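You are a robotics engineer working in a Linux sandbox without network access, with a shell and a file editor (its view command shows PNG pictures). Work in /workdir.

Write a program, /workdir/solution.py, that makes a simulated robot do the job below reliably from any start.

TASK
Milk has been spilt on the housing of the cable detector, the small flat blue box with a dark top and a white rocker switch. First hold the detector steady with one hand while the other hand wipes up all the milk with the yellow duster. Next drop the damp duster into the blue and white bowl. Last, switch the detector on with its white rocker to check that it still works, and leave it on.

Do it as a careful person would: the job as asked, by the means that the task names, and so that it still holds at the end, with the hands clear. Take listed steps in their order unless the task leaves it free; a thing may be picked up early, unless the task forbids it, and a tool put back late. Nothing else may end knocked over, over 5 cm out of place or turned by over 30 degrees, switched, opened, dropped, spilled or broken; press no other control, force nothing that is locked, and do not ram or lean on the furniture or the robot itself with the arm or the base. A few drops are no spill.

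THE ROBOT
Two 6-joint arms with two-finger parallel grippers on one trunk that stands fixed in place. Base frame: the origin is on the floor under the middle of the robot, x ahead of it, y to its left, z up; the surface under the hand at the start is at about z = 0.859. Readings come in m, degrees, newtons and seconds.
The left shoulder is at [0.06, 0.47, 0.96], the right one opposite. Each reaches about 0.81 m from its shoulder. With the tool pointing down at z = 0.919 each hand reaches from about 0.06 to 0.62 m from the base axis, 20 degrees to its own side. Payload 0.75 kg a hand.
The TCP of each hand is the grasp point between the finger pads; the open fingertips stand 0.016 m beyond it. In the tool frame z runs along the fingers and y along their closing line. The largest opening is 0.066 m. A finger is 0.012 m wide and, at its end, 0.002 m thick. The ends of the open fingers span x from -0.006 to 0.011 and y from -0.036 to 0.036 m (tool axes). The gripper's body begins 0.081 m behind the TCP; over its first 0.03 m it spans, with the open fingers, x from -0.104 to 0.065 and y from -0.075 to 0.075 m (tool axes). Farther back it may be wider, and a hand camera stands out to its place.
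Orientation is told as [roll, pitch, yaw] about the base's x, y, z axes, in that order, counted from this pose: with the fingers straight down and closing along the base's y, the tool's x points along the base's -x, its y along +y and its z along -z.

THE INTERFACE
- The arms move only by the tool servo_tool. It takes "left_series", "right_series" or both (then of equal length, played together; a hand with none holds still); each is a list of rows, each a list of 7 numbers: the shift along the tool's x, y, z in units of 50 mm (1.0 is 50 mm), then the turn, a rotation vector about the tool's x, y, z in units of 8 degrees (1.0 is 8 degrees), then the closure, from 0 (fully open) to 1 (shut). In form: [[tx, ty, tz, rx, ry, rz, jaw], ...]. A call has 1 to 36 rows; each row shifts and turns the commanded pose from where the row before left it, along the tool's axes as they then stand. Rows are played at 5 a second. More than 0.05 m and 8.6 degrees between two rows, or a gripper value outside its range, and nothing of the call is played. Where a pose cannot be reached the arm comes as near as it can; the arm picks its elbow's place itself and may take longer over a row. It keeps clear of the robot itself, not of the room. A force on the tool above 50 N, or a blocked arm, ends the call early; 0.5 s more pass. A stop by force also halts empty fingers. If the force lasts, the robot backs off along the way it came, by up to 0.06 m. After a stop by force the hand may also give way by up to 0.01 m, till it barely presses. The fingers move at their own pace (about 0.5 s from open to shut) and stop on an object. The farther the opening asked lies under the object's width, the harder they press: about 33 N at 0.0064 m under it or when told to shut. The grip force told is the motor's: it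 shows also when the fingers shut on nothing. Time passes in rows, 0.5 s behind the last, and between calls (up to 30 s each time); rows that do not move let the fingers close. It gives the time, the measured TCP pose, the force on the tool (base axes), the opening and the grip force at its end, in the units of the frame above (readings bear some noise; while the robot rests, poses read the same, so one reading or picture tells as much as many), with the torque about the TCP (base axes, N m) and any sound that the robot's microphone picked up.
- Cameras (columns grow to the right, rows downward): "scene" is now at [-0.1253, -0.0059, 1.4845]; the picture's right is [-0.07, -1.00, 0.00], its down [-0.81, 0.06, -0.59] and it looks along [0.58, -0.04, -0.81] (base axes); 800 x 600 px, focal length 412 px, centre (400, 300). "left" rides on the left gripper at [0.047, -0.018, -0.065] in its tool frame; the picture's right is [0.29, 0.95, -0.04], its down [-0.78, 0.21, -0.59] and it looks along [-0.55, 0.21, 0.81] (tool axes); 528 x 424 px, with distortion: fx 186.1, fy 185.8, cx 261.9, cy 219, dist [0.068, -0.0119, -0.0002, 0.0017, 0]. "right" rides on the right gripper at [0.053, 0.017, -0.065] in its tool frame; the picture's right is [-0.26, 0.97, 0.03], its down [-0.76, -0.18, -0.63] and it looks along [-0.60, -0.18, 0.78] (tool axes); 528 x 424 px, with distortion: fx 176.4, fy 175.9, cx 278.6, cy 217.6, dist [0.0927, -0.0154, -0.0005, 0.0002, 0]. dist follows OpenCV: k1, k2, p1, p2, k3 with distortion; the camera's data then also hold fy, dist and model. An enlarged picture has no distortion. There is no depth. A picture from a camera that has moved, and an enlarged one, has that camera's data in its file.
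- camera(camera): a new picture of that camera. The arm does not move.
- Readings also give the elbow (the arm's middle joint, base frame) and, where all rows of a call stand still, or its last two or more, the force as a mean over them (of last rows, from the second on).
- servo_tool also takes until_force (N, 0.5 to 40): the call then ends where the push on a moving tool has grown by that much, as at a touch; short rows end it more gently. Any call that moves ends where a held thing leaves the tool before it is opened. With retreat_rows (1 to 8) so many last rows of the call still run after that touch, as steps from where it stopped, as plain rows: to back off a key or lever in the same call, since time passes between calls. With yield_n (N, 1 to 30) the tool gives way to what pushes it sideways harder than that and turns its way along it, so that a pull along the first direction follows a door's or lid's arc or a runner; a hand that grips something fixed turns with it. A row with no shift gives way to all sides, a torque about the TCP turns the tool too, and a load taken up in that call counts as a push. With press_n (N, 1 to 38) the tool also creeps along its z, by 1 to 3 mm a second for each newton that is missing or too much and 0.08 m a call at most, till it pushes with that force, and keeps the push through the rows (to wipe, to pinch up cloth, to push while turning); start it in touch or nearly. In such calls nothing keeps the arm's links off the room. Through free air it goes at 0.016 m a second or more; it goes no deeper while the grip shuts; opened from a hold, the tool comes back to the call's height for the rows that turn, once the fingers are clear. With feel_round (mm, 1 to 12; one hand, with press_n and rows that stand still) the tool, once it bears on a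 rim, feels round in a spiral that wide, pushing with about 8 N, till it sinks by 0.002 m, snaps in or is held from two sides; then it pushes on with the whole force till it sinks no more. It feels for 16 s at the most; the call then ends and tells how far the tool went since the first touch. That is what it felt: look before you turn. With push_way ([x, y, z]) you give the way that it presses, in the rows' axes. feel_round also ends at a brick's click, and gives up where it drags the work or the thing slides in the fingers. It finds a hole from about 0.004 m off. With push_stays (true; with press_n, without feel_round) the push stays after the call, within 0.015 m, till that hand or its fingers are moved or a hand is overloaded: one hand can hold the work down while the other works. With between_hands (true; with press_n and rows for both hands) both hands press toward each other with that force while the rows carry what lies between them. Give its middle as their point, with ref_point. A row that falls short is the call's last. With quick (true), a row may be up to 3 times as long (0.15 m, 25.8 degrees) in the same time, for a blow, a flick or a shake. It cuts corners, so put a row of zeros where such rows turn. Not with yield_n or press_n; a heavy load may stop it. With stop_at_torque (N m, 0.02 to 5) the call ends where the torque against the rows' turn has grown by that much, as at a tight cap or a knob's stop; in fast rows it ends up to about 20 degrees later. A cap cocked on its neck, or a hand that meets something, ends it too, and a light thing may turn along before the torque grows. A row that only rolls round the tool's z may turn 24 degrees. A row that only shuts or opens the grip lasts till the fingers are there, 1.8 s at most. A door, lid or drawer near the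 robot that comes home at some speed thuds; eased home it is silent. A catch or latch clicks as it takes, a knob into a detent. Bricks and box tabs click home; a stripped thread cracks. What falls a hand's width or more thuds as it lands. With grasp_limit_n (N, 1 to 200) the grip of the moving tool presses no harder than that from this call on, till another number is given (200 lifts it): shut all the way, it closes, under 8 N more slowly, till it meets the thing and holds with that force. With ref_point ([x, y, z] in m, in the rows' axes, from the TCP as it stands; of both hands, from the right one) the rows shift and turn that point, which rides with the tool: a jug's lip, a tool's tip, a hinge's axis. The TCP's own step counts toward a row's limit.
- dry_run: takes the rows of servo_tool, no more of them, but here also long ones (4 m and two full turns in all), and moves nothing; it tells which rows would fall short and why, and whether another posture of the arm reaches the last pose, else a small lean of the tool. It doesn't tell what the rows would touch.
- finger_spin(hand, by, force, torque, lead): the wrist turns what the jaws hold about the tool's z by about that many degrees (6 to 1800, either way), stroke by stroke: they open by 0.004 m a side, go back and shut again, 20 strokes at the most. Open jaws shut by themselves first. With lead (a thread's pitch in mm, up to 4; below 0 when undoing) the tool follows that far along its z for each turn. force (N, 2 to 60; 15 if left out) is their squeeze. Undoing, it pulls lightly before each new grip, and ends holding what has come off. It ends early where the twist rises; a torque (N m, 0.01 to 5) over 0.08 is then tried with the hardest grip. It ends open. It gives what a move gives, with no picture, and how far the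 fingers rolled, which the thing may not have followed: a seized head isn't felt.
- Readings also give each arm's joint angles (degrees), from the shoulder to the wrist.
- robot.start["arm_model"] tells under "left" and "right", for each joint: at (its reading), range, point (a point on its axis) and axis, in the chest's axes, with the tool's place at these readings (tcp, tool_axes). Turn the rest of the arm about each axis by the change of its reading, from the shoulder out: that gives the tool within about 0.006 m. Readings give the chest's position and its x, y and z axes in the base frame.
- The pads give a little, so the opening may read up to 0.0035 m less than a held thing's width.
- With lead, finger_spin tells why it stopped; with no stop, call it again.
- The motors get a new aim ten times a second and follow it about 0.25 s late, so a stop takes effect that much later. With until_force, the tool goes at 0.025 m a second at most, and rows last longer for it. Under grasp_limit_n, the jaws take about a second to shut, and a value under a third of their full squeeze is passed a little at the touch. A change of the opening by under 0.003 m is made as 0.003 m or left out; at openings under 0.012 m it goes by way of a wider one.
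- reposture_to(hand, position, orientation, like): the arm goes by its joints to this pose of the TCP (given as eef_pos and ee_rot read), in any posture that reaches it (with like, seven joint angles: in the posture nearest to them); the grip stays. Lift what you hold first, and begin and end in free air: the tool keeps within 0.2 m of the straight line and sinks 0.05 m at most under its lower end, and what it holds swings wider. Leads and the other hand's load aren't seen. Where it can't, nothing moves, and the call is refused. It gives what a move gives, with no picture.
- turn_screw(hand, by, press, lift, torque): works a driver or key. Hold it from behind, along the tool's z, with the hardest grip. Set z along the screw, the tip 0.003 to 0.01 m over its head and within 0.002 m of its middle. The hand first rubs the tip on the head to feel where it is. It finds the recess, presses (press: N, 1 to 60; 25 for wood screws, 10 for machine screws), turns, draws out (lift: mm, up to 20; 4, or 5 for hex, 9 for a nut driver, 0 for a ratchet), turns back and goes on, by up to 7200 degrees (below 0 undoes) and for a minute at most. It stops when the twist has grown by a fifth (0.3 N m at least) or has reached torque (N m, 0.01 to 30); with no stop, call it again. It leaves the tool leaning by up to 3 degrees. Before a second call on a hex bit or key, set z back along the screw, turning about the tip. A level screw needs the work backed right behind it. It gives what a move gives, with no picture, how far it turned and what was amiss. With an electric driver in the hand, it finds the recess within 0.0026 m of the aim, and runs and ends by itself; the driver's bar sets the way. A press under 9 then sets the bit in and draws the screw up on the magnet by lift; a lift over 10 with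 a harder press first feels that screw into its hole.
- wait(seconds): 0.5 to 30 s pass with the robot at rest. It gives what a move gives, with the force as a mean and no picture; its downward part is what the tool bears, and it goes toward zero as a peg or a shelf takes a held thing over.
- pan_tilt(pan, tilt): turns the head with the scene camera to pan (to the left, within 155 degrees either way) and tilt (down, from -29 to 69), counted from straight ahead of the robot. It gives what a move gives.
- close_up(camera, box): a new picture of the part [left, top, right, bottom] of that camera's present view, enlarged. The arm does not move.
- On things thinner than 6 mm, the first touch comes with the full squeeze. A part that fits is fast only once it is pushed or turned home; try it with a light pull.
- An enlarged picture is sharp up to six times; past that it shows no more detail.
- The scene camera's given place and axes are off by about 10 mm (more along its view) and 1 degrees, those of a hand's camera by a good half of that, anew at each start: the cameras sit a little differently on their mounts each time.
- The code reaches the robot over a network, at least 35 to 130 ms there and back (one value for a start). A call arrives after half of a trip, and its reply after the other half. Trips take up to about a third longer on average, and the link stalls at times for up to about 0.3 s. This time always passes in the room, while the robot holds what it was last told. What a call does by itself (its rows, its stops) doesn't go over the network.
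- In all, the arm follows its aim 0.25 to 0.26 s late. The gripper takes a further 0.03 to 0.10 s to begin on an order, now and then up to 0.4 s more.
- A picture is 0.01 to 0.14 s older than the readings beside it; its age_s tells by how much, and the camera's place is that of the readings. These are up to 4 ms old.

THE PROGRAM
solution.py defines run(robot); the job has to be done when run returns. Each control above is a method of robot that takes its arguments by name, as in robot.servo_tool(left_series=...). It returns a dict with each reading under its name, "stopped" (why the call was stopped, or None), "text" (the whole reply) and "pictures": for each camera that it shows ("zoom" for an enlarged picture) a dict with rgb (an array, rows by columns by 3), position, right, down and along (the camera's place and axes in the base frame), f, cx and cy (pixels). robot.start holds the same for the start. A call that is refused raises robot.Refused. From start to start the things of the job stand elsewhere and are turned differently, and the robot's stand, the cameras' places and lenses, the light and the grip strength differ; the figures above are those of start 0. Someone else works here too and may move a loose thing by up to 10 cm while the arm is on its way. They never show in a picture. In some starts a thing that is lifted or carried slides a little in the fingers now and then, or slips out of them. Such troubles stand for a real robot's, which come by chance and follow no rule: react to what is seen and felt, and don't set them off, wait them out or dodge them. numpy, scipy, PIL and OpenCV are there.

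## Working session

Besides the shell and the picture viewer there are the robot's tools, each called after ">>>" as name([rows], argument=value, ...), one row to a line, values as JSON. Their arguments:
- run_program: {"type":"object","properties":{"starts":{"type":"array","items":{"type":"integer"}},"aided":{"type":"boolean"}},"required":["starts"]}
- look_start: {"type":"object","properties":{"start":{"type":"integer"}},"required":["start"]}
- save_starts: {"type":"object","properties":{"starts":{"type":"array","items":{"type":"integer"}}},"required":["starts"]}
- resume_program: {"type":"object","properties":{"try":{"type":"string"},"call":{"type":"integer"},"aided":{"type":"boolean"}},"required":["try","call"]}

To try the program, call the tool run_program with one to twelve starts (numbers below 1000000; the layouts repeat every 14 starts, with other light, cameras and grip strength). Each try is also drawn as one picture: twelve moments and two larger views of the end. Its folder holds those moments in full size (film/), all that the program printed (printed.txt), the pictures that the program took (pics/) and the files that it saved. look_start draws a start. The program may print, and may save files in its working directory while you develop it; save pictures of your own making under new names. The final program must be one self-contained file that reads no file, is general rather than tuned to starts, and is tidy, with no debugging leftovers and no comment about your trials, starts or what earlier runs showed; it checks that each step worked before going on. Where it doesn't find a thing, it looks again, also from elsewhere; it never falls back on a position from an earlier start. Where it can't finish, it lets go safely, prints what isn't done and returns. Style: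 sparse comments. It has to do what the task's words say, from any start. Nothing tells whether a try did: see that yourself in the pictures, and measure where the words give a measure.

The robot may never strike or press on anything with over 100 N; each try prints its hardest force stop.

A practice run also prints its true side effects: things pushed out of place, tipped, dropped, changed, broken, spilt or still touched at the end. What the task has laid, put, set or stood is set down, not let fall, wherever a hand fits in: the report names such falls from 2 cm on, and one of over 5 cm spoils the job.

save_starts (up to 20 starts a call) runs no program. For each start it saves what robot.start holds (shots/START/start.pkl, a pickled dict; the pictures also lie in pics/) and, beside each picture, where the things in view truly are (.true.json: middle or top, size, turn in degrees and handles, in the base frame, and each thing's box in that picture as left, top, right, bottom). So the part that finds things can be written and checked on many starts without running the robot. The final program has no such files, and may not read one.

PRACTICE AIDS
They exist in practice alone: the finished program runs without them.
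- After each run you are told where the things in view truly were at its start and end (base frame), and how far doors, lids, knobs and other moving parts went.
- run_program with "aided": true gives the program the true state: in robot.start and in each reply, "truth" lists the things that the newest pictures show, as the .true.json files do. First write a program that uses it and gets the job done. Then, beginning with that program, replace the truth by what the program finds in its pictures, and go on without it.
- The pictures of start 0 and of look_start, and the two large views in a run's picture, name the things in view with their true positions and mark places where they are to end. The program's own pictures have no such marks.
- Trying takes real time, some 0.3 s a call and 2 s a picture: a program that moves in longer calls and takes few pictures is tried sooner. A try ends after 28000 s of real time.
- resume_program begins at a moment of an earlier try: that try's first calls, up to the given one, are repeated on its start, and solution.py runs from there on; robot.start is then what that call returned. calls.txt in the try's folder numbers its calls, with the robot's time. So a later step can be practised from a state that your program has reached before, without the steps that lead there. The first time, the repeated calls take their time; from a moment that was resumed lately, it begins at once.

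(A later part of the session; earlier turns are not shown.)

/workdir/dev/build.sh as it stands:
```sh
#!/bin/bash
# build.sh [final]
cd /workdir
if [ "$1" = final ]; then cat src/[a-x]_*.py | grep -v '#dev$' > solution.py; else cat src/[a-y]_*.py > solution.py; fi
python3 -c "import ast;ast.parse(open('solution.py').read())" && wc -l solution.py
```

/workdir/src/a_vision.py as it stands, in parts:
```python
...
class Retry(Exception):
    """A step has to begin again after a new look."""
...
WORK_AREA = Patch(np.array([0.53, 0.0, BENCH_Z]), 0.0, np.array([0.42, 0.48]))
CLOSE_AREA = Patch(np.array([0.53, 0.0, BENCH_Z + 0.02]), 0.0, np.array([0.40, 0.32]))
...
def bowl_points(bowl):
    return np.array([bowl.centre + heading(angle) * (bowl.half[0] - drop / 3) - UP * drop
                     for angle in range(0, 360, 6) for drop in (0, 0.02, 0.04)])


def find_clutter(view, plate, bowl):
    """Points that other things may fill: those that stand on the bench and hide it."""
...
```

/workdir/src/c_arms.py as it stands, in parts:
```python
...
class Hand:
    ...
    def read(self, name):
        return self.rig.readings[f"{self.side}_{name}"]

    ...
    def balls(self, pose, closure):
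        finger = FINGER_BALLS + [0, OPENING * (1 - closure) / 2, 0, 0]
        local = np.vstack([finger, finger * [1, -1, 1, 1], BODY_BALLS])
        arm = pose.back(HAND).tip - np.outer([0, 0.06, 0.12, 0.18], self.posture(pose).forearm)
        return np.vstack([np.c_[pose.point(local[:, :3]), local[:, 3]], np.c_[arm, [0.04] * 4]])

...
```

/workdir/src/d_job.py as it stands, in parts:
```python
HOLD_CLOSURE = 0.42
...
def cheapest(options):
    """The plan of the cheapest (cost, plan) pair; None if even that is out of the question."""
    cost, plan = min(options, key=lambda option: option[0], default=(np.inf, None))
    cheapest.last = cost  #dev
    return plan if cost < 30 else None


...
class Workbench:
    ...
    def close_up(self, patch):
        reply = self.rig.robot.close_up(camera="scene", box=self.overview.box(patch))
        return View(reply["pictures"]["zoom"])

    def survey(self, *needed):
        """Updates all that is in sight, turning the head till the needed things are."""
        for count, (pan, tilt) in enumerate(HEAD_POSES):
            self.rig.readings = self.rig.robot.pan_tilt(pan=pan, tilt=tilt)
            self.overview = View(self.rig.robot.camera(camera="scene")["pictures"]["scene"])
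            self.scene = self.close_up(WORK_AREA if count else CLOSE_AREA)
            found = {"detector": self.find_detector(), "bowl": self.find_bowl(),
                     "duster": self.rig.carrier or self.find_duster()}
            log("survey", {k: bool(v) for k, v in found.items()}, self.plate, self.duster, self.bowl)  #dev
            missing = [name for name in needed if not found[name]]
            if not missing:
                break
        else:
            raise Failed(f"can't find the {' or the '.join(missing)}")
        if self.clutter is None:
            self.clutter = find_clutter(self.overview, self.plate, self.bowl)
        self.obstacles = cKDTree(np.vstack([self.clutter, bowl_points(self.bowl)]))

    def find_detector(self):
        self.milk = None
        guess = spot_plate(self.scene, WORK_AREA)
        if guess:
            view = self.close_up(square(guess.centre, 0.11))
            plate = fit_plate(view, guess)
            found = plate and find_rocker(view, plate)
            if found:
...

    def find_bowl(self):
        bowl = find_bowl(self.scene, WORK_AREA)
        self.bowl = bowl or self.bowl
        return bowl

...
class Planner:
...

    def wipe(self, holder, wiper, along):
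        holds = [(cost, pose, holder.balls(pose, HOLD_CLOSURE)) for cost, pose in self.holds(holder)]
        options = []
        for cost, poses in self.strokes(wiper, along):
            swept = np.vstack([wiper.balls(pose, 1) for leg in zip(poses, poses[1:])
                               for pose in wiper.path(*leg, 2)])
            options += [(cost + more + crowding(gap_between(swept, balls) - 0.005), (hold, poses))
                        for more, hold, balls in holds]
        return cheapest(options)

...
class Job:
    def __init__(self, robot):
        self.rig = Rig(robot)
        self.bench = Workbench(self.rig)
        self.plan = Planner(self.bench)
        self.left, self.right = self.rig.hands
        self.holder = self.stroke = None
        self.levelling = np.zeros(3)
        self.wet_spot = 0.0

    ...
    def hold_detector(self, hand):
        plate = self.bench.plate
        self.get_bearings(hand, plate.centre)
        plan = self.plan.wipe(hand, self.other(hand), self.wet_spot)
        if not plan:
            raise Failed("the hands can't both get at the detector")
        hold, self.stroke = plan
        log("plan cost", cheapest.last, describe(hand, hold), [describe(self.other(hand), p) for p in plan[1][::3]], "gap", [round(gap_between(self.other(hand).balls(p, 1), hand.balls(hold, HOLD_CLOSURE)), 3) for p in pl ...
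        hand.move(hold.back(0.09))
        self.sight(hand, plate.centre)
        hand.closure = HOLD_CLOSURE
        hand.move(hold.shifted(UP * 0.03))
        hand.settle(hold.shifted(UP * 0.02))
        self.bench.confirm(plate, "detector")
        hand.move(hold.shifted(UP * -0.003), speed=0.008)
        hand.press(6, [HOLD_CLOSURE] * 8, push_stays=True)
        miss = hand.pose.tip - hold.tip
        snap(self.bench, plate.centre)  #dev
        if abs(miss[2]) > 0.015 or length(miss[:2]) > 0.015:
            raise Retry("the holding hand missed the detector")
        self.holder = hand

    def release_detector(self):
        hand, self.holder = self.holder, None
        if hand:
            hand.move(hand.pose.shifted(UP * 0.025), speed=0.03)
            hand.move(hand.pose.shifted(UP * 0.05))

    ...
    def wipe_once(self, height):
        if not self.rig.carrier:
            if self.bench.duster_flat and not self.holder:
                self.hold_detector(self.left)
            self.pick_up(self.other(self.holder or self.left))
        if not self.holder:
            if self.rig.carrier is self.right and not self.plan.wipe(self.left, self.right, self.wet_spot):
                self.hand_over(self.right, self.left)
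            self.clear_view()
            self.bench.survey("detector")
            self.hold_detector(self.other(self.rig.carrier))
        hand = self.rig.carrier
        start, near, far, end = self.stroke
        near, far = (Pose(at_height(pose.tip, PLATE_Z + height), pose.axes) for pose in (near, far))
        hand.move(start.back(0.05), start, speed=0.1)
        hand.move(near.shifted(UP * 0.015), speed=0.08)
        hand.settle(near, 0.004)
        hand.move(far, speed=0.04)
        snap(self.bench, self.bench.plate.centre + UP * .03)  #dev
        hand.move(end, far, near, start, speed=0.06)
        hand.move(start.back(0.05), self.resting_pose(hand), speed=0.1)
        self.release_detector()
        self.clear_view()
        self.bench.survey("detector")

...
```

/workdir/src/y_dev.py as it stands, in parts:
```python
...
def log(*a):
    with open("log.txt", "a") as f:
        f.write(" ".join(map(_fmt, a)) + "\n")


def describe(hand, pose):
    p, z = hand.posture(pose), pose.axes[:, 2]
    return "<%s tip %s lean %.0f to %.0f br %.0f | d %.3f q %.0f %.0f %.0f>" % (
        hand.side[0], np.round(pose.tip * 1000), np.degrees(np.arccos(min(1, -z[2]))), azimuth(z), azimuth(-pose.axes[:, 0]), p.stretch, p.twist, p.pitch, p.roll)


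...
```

View /workdir/runs/013_start0/film.png

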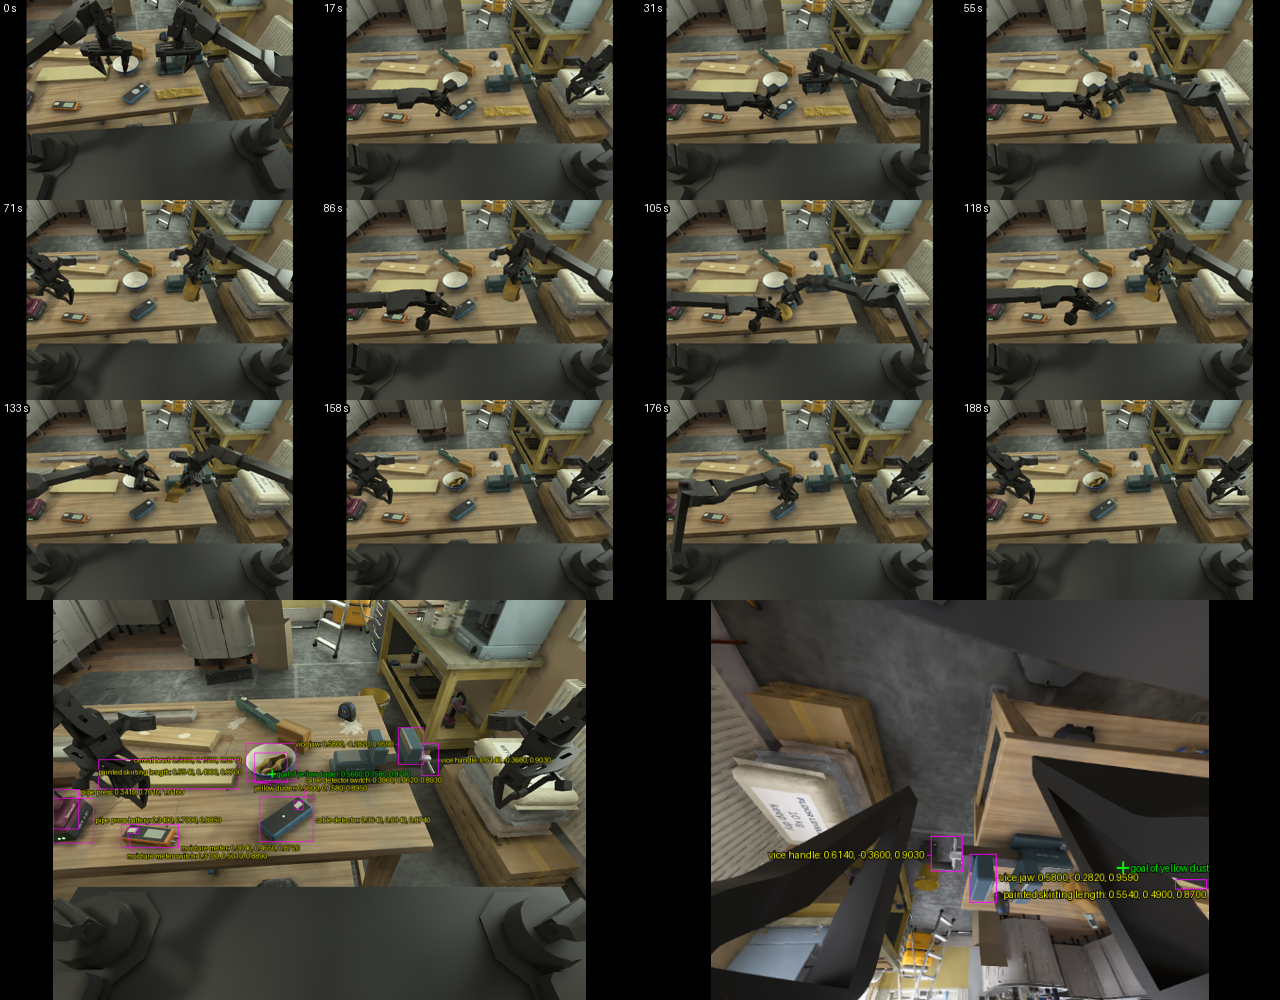

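```bash
cd /workdir && for s in 2 3 7; do echo "== $s"; grep -v "^  \. \|joints\|^spot_plate\|^find_bowl" runs/013_start$s/log.txt | cut -c1-230; done
```

```text
== 2
read_plate green -0.009 milk 1246 max 0.981
spot_duster 0.964
survey {'detector': True, 'bowl': True, 'duster': True} P([322.6  99.2 889.5] yaw 244.8 half [68.9 28.5]) P([ 322. -144.  862.] yaw 90.0 half [130.  35.]) P([480. 116. 926.] yaw 0.0 half [80. 80.])
learn left surprise [20.  -1.2 -3.7  0.2 -1.9  1.1] (505, 644) chi2 1.158
plan cost 3.388 <l tip [346. 149. 890.] lean 20 to -100 br 80 | d 0.403 q -22 52 -107> [<r tip [ 264.  116. 1000.] lean 40 to 65 br 65 | d 0.527 q -8 44 12> <r tip [ 368.   67. 1000.] lean 40 to 65 br 65 | d 0.524 q 5 43 -8>] gap 
learn left surprise [ 8.8 -8.  -2.2  1.7  2.7 -0.7] (128, 163) chi2 8.840
confirm detector 0.834 0.012
learn right surprise [-5.6  5.2 -5.5  2.6 -2.7 -1.9] (551, 629) chi2 4.331
pinch 0.266 <r tip [ 322. -144.  862.] lean 0 to 0 br -0 | d 0.441 q 0 62 53> [0. 0. 0.]
learn right surprise [-8.   8.6  1.3  0.1  1.  -0.3] (354, 427) chi2 7.714
confirm duster 0.701 0.011
read_plate green -0.005 milk 55 max 1.240
survey {'detector': True, 'bowl': True, 'duster': True} P([320.2 101.  889.5] yaw 245.0 half [69.  28.5]) P([ 322. -144.  862.] yaw 90.0 half [130.  35.]) P([490.  46. 926.] yaw 0.0 half [80. 80.])
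read_plate green -0.005 milk 56 max 1.241
survey {'detector': True, 'bowl': True, 'duster': True} P([320.2 101.  889.5] yaw 245.0 half [69.  28.5]) P([ 322. -144.  862.] yaw 90.0 half [130.  35.]) P([490.  46. 926.] yaw 0.0 half [80. 80.])
learn left surprise [-1.9 -1.4  1.5  0.1 -0.2  0.1] (649, 751) chi2 0.988
plan cost 1.074 <l tip [343. 151. 890.] lean 10 to -115 br 65 | d 0.426 q -11 62 -104> [<r tip [ 260.  113. 1000.] lean 40 to 66 br 65 | d 0.527 q -8 44 13> <r tip [ 364.   65. 1000.] lean 40 to 66 br 65 | d 0.523 q 5 43 -7>] gap 
learn left surprise [-1.2 -3.6  0.6 -0.4 -1.1  0. ] (282, 340) chi2 4.875
confirm detector 0.819 0.024
read_plate green 0.000 milk 0 max 0.115
survey {'detector': True, 'bowl': True, 'duster': True} P([318.2 102.9 889.5] yaw 245.2 half [69.  28.4]) P([ 322. -144.  862.] yaw 90.0 half [130.  35.]) P([490.  46. 926.] yaw 0.0 half [80. 80.])
drop cost 1.250 <r tip [490.  46. 931.] lean 40 to 20 br 20 | d 0.575 q -29 56 48>
confirm bowl 1.000 0.000
cloth at bowl 1912 0
cloth at bowl 7188 0
read_plate green 0.000 milk 0 max 0.112
spot_duster 0.586
survey {'detector': True, 'bowl': True, 'duster': True} P([318.3 103.  889.5] yaw 245.1 half [69.  28.5]) P([520.  52. 869.] yaw -159.5 half [46.7 44.5]) P([488.  46. 926.] yaw 0.0 half [80. 80.])
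touch cost 0.278 <l tip [304.  70. 896.] lean 0 to 0 br -115 | d 0.482 q -0 72 56>
learn left surprise [ 0.5  2.9  1.2 -0.4 -0.5 -0.2] (296, 338) chi2 2.192
confirm detector 0.417 0.044
read_plate green 0.155 milk 0 max 1.416
spot_duster 0.583
survey {'detector': True, 'bowl': True, 'duster': True} P([316.9  99.7 889.5] yaw 244.9 half [69.  28.5]) P([522.  54. 869.] yaw -175.8 half [46.  44.2]) P([488.  46. 926.] yaw 0.0 half [80. 80.])
== 3
read_plate green -0.012 milk 1293 max 1.036
spot_duster 0.933
survey {'detector': True, 'bowl': True, 'duster': True} P([385.7  39.1 889.5] yaw 142.1 half [70.8 29. ]) P([ 386. -184.  862.] yaw 94.0 half [130.  35.]) P([708. 182. 926.] yaw 0.0 half [80. 80.])
learn left surprise [ 20.9 -13.9  -2.   -0.3  -0.8   1.4] (613, 721) chi2 1.988
plan cost 2.400 <l tip [341.  74. 890.] lean 30 to -38 br 142 | d 0.393 q 21 31 143> [<r tip [ 355.  -13. 1000.] lean 50 to 97 br 154 | d 0.467 q 52 51 -125> <r tip [ 426.   77. 1000.] lean 50 to 97 br 154 | d 0.574 q 43 61 -108>]
learn left surprise [ 1.4 -3.  -2.3  0.7 -0.6 -0. ] (386, 485) chi2 1.147
confirm detector 0.447 0.003
learn right surprise [ 9.2 -2.4 -2.2  0.1 -0.3  0.5] (705, 758) chi2 0.631
pinch 0.194 <r tip [ 386. -184.  862.] lean 0 to 0 br 4 | d 0.451 q 0 63 39> [0. 0. 0.]
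learn right surprise [-0.8  2.6 -1.2 -0.  -0.2  0.1] (421, 500) chi2 0.573
confirm duster 0.725 0.010
read_plate green 0.000 milk 0 max 0.095
survey {'detector': True, 'bowl': True, 'duster': True} P([384.1  42.9 889.5] yaw 142.8 half [70.8 28.9]) P([ 386. -184.  862.] yaw 94.0 half [130.  35.]) P([708. 182. 926.] yaw 0.0 half [80. 80.])
handover cost 3.307 <r tip [ 382. -124. 1049.] lean 15 to 148 br 148 | d 0.572 q 15 106 -103> <l tip [ 383. -125. 1000.] lean 75 to -32 br -32 | d 0.507 q 93 41 -107>
drop cost 0.803 <l tip [708. 182. 931.] lean 40 to -24 br -24 | d 0.577 q -0 46 1>
confirm bowl 0.560 0.020
cloth at bowl 1396 0
cloth at bowl 7008 0
read_plate green 0.000 milk 0 max 0.066
spot_duster 0.703
survey {'detector': True, 'bowl': True, 'duster': True} P([384.1  42.9 889.5] yaw 142.8 half [70.8 29. ]) P([768. 212. 869.] yaw -153.1 half [64.8 32.2]) P([708. 182. 926.] yaw 0.0 half [80. 80.])
touch cost 0.084 <l tip [355.  64. 896.] lean 0 to 0 br -37 | d 0.515 q 0 75 -17>
learn left surprise [-2.2  2.1  0.2 -0.3 -0.1 -0.1] (646, 692) chi2 1.201
confirm detector 0.352 0.024
read_plate green 0.166 milk 0 max 1.430
spot_duster 0.695
survey {'detector': True, 'bowl': True, 'duster': True} P([382.6  44.1 889.5] yaw 142.8 half [70.8 29. ]) P([768. 212. 869.] yaw -153.0 half [64.7 32.2]) P([708. 182. 926.] yaw 0.0 half [80. 80.])
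== 7
read_plate green -0.002 milk 1311 max 1.098
spot_duster 0.711
survey {'detector': True, 'bowl': True, 'duster': True} P([326.5  85.7 889.5] yaw 87.5 half [71.  29.6]) P([ 302. -152.  862.] yaw 86.0 half [130.  35.]) P([504. 130. 926.] yaw 0.0 half [80. 80.])
learn left surprise [22.1  3.1  0.9  2.6 -1.5  0.9] (511, 631) chi2 2.062
plan cost 1.227 <l tip [329. 143. 890.] lean 10 to -93 br 87 | d 0.415 q -9 56 -131> [<r tip [ 266.   79. 1000.] lean 40 to 84 br 88 | d 0.496 q 18 42 -31> <r tip [ 381.   74. 1000.] lean 40 to 84 br 88 | d 0.545 q 24 53 -43>] gap
learn left surprise [ 7.6 -1.2 -1.8 -0.8  1.9  0.4] (221, 287) chi2 3.923
confirm detector 0.805 0.017
learn right surprise [ -9.8 -10.5   2.6   0.7   3.   -5.9] (558, 611) chi2 5.130
pinch 0.291 <r tip [ 302. -152.  862.] lean 0 to 0 br -4 | d 0.412 q -0 59 58> [0. 0. 0.]
learn right surprise [-0.4  2.8  0.   0.5  0.8 -0.1] (322, 355) chi2 1.403
confirm duster 0.691 0.014
read_plate green 0.000 milk 0 max 0.154
survey {'detector': True, 'bowl': True, 'duster': True} P([325.2  86.2 889.5] yaw 87.7 half [70.9 29.6]) P([ 302. -152.  862.] yaw 86.0 half [130.  35.]) P([504. 130. 926.] yaw 0.0 half [80. 80.])
drop cost 2.415 <r tip [504. 130. 961.] lean 60 to 68 br 68 | d 0.572 q 37 28 -43>
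confirm bowl 0.838 0.002
cloth at bowl 5344 224
cloth at bowl 7040 0
read_plate green 0.000 milk 0 max 0.140
spot_duster 0.343
survey {'detector': True, 'bowl': True, 'duster': True} P([325.3  86.2 889.5] yaw 87.6 half [70.9 29.5]) P([544. 136. 869.] yaw -177.8 half [48.4 41.7]) P([504. 130. 926.] yaw 0.0 half [80. 80.])
touch cost 0.194 <l tip [328. 121. 896.] lean 0 to 0 br -92 | d 0.458 q -0 68 39>
learn left surprise [-1.8  1.9  0.1  0.8 -0.6 -0.3] (328, 378) chi2 2.923
confirm detector 0.752 0.045
read_plate green 0.160 milk 0 max 1.507
spot_duster 0.344
survey {'detector': True, 'bowl': True, 'duster': True} P([326.3  87.1 889.5] yaw 87.7 half [70.9 29.5]) P([544. 136. 869.] yaw -178.0 half [48.3 41.7]) P([504. 130. 926.] yaw 0.0 half [80. 80.])
```

View /workdir/runs/013_start2/film.png

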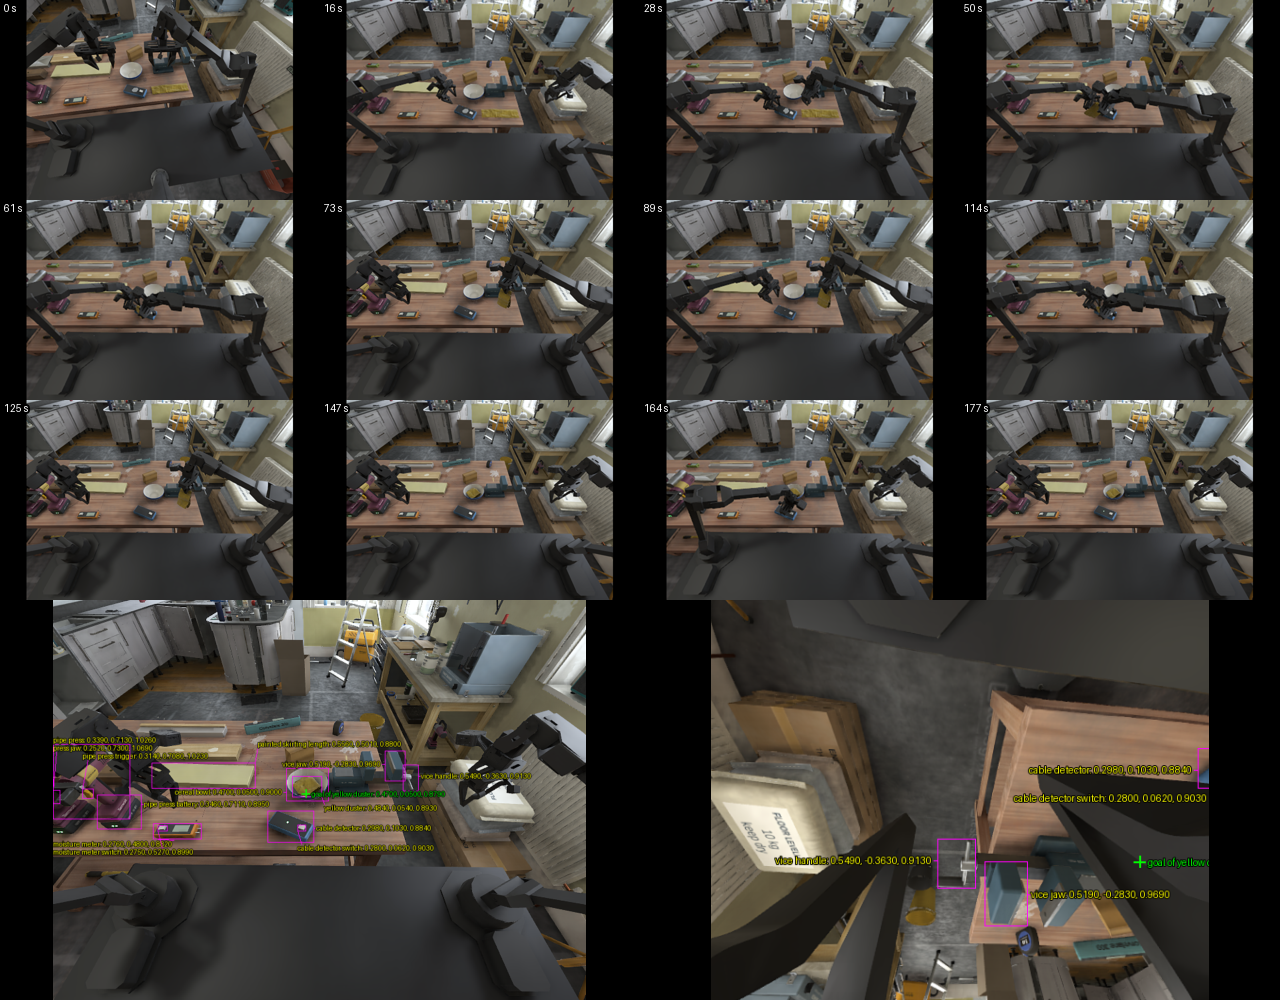

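```bash
cd /workdir && ls runs/013_start2/pics/*.png | tr '\n' ' '; head -30 runs/013_start2/calls.txt | cut -c1-120; cat dev/mo.py
```

```text
runs/013_start2/pics/000_left.png runs/013_start2/pics/000_right.png runs/013_start2/pics/000_scene.png runs/013_start2/pics/003_scene.png runs/013_start2/pics/004_zoom.png runs/013_start2/pics/005_zoom.png runs/013_start2/pics/007_left.png runs/013_start2/pics/011_left.png runs/013_start2/pics/014_zoom.png runs/013_start2/pics/018_zoom.png runs/013_start2/pics/021_right.png runs/013_start2/pics/023_right.png runs/013_start2/pics/026_zoom.png runs/013_start2/pics/031_zoom.png runs/013_start2/pics/039_zoom.png runs/013_start2/pics/049_scene.png runs/013_start2/pics/050_zoom.png runs/013_start2/pics/051_zoom.png runs/013_start2/pics/053_scene.png runs/013_start2/pics/054_zoom.png runs/013_start2/pics/055_zoom.png runs/013_start2/pics/057_left.png runs/013_start2/pics/060_left.png runs/013_start2/pics/063_zoom.png runs/013_start2/pics/067_zoom.png runs/013_start2/pics/073_zoom.png runs/013_start2/pics/082_scene.png runs/013_start2/pics/083_zoom.png runs/013_start2/pics/084_zoom.png runs/013_start2/pics/086_zoom.png runs/013_start2/pics/090_zoom.png runs/013_start2/pics/095_zoom.png runs/013_start2/pics/097_scene.png runs/013_start2/pics/098_zoom.png runs/013_start2/pics/099_zoom.png runs/013_start2/pics/101_left.png runs/013_start2/pics/105_zoom.png runs/013_start2/pics/113_zoom.png runs/013_start2/pics/114_left.png runs/013_start2/pics/119_scene.png runs/013_start2/pics/120_zoom.png runs/013_start2/pics/121_zoom.png 1 2.4 s servo_tool
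2 3.7 s pan_tilt
3 3.8 s camera
4 3.9 s close_up
5 5.2 s close_up
6 8.6 s servo_tool
7 8.8 s camera
8 15.7 s servo_tool
9 15.8 s camera
10 18.0 s servo_tool
11 18.8 s servo_tool
12 18.9 s close_up
13 22.9 s servo_tool
14 25.1 s servo_tool
15 25.2 s close_up
16 28.2 s servo_tool
17 28.3 s camera
18 32.4 s servo_tool
19 32.5 s camera
20 36.0 s servo_tool
21 36.1 s close_up
22 36.9 s servo_tool
23 42.1 s servo_tool
24 43.6 s servo_tool
25 43.7 s close_up
26 45.9 s servo_tool
27 49.7 s servo_tool
28 51.4 s servo_tool
29 52.2 s servo_tool
30 55.0 s servo_tool
import sys,cv2,numpy as np
# mo.py out cols width files...
out,cols,w=sys.argv[1],int(sys.argv[2]),int(sys.argv[3])
ims=[]
for f in sys.argv[4:]:
    im=cv2.imread(f);h=int(w*.75)
    s=min(w/im.shape[1],h/im.shape[0])
    im=cv2.resize(im,None,fx=s,fy=s,interpolation=cv2.INTER_AREA if s<1 else cv2.INTER_CUBIC)
    c=np.zeros((h,w,3),np.uint8);c[:im.shape[0],:im.shape[1]]=im[:h,:w]
    p=f.split('/');t=(p[1]+' ' if p[0]=='runs' else '')+p[-1][:-4]
    cv2.putText(c,t,(3,12),0,.4,(0,0,255),1)
    ims.append(c)
while len(ims)%cols: ims.append(ims[0]*0)
cv2.imwrite(out,np.vstack([np.hstack(ims[i:i+cols]) for i in range(0,len(ims),cols)]))
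```

```bash
cd /workdir && P=runs/013_start2/pics; python3 dev/mo.py dev/v.png 4 400 $P/004_zoom.png $P/005_zoom.png $P/007_left.png $P/011_left.png $P/014_zoom.png $P/018_zoom.png $P/039_zoom.png $P/051_zoom.png $P/067_zoom.png $P/073_zoom.png $P/084_zoom.png $P/090_zoom.png
```

```text
(no output)
```

View /workdir/dev/v.png

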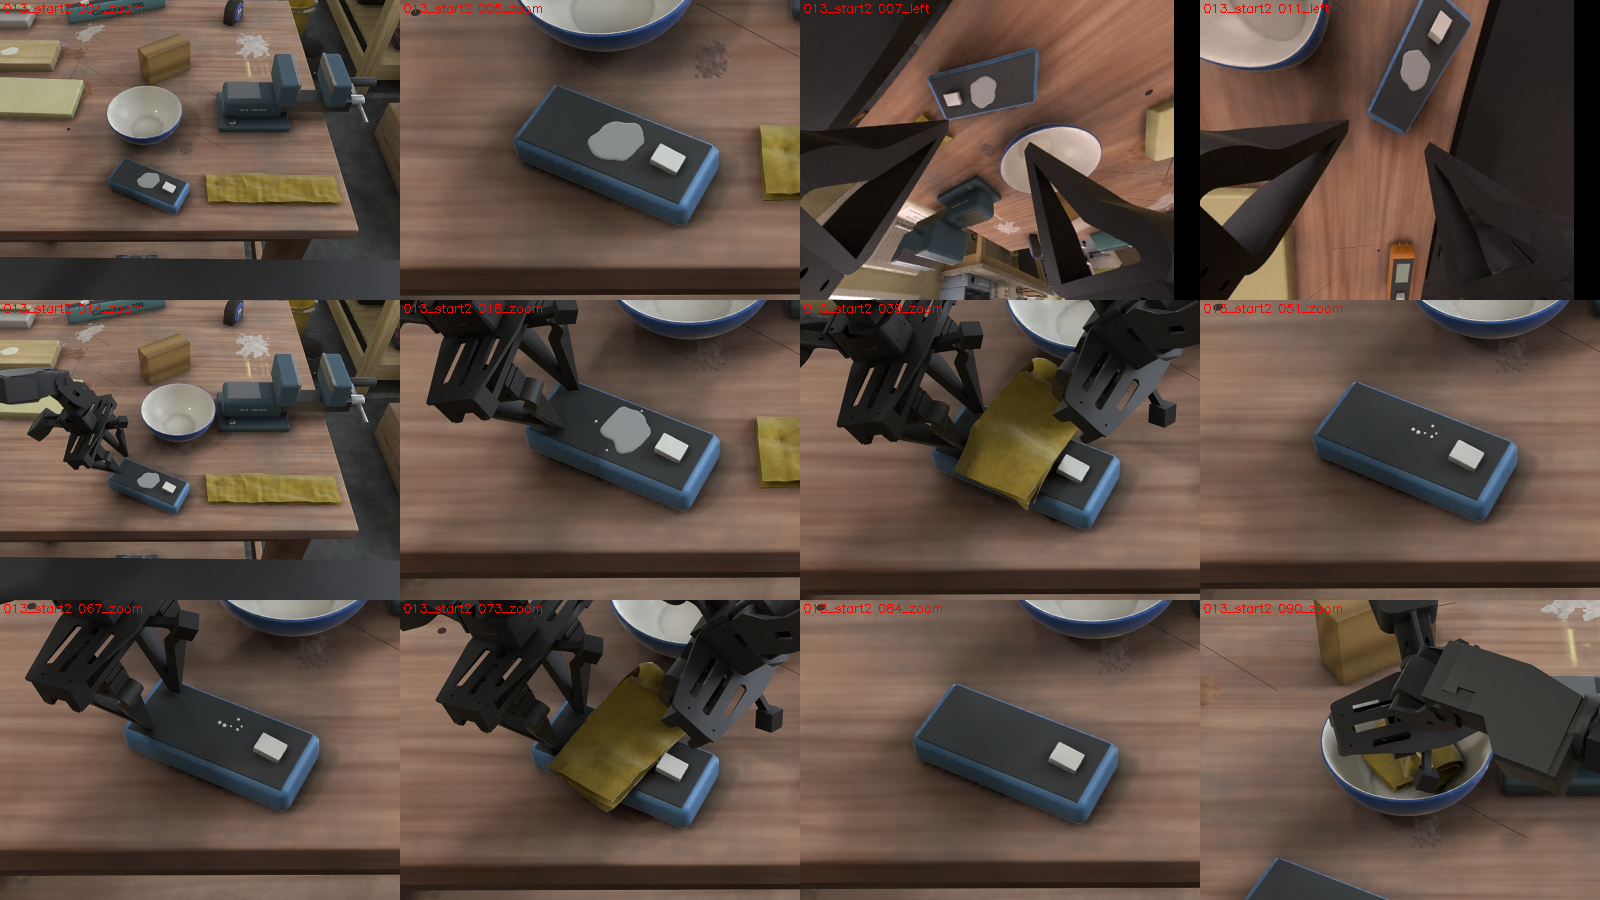

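```bash
cd /workdir && python3 - <<'E'
import re
p='src/d_job.py';s=open(p).read()
s=s.replace('''    def wipe(self, holder, wiper, along):
        holds = [(cost, pose, holder.balls(pose, HOLD_CLOSURE)) for cost, pose in self.holds(holder)]
''','''    def wipe(self, holder, wiper, along, holding=False):
        """A hold and a stroke that go together."""
        holds = [(cost, pose, holder.balls(pose, HOLD_CLOSURE))
                 for cost, pose in ([(0, holder.pose)] if holding else self.holds(holder))]
''')
s=s.replace("self.holder = self.stroke = None","self.holder = None")
s=s.replace("        hold, self.stroke = plan\n","        hold = plan[0]\n")
s=s.replace('''        hand = self.rig.carrier
        start, near, far, end = self.stroke
''','''        hand = self.rig.carrier
        self.bench.check_bowl()
        plan = self.plan.wipe(self.holder, hand, self.wet_spot, holding=True)
        if not plan:
            self.release_detector()
            raise Retry("there is no room to wipe")
        log("stroke cost", cheapest.last, [describe(hand, p) for p in plan[1][::3]])  #dev
        start, near, far, end = plan[1]
''')
s=s.replace('''            found = {"detector": self.find_detector(), "bowl": self.find_bowl(),''','''            found = {"detector": self.find_detector(), "bowl": self.find_bowl(self.scene),''')
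s=s.replace('''            self.clutter = find_clutter(self.overview, self.plate, self.bowl)
        self.obstacles = cKDTree(np.vstack([self.clutter, bowl_points(self.bowl)]))
''','''            self.clutter = find_clutter(self.overview, self.plate, self.bowl)
        self.map_obstacles()

    def map_obstacles(self):
        self.obstacles = cKDTree(np.vstack([self.clutter, bowl_points(self.bowl)]))

    def check_bowl(self):
        self.find_bowl(self.close_up(CLOSE_AREA))
        self.map_obstacles()
''')
s=s.replace('''    def find_bowl(self):
        bowl = find_bowl(self.scene, WORK_AREA)''','''    def find_bowl(self, view):
        bowl = find_bowl(view, WORK_AREA)''')
open(p,'w').write(s)
E
dev/build.sh
```

```text
1345 solution.py
```

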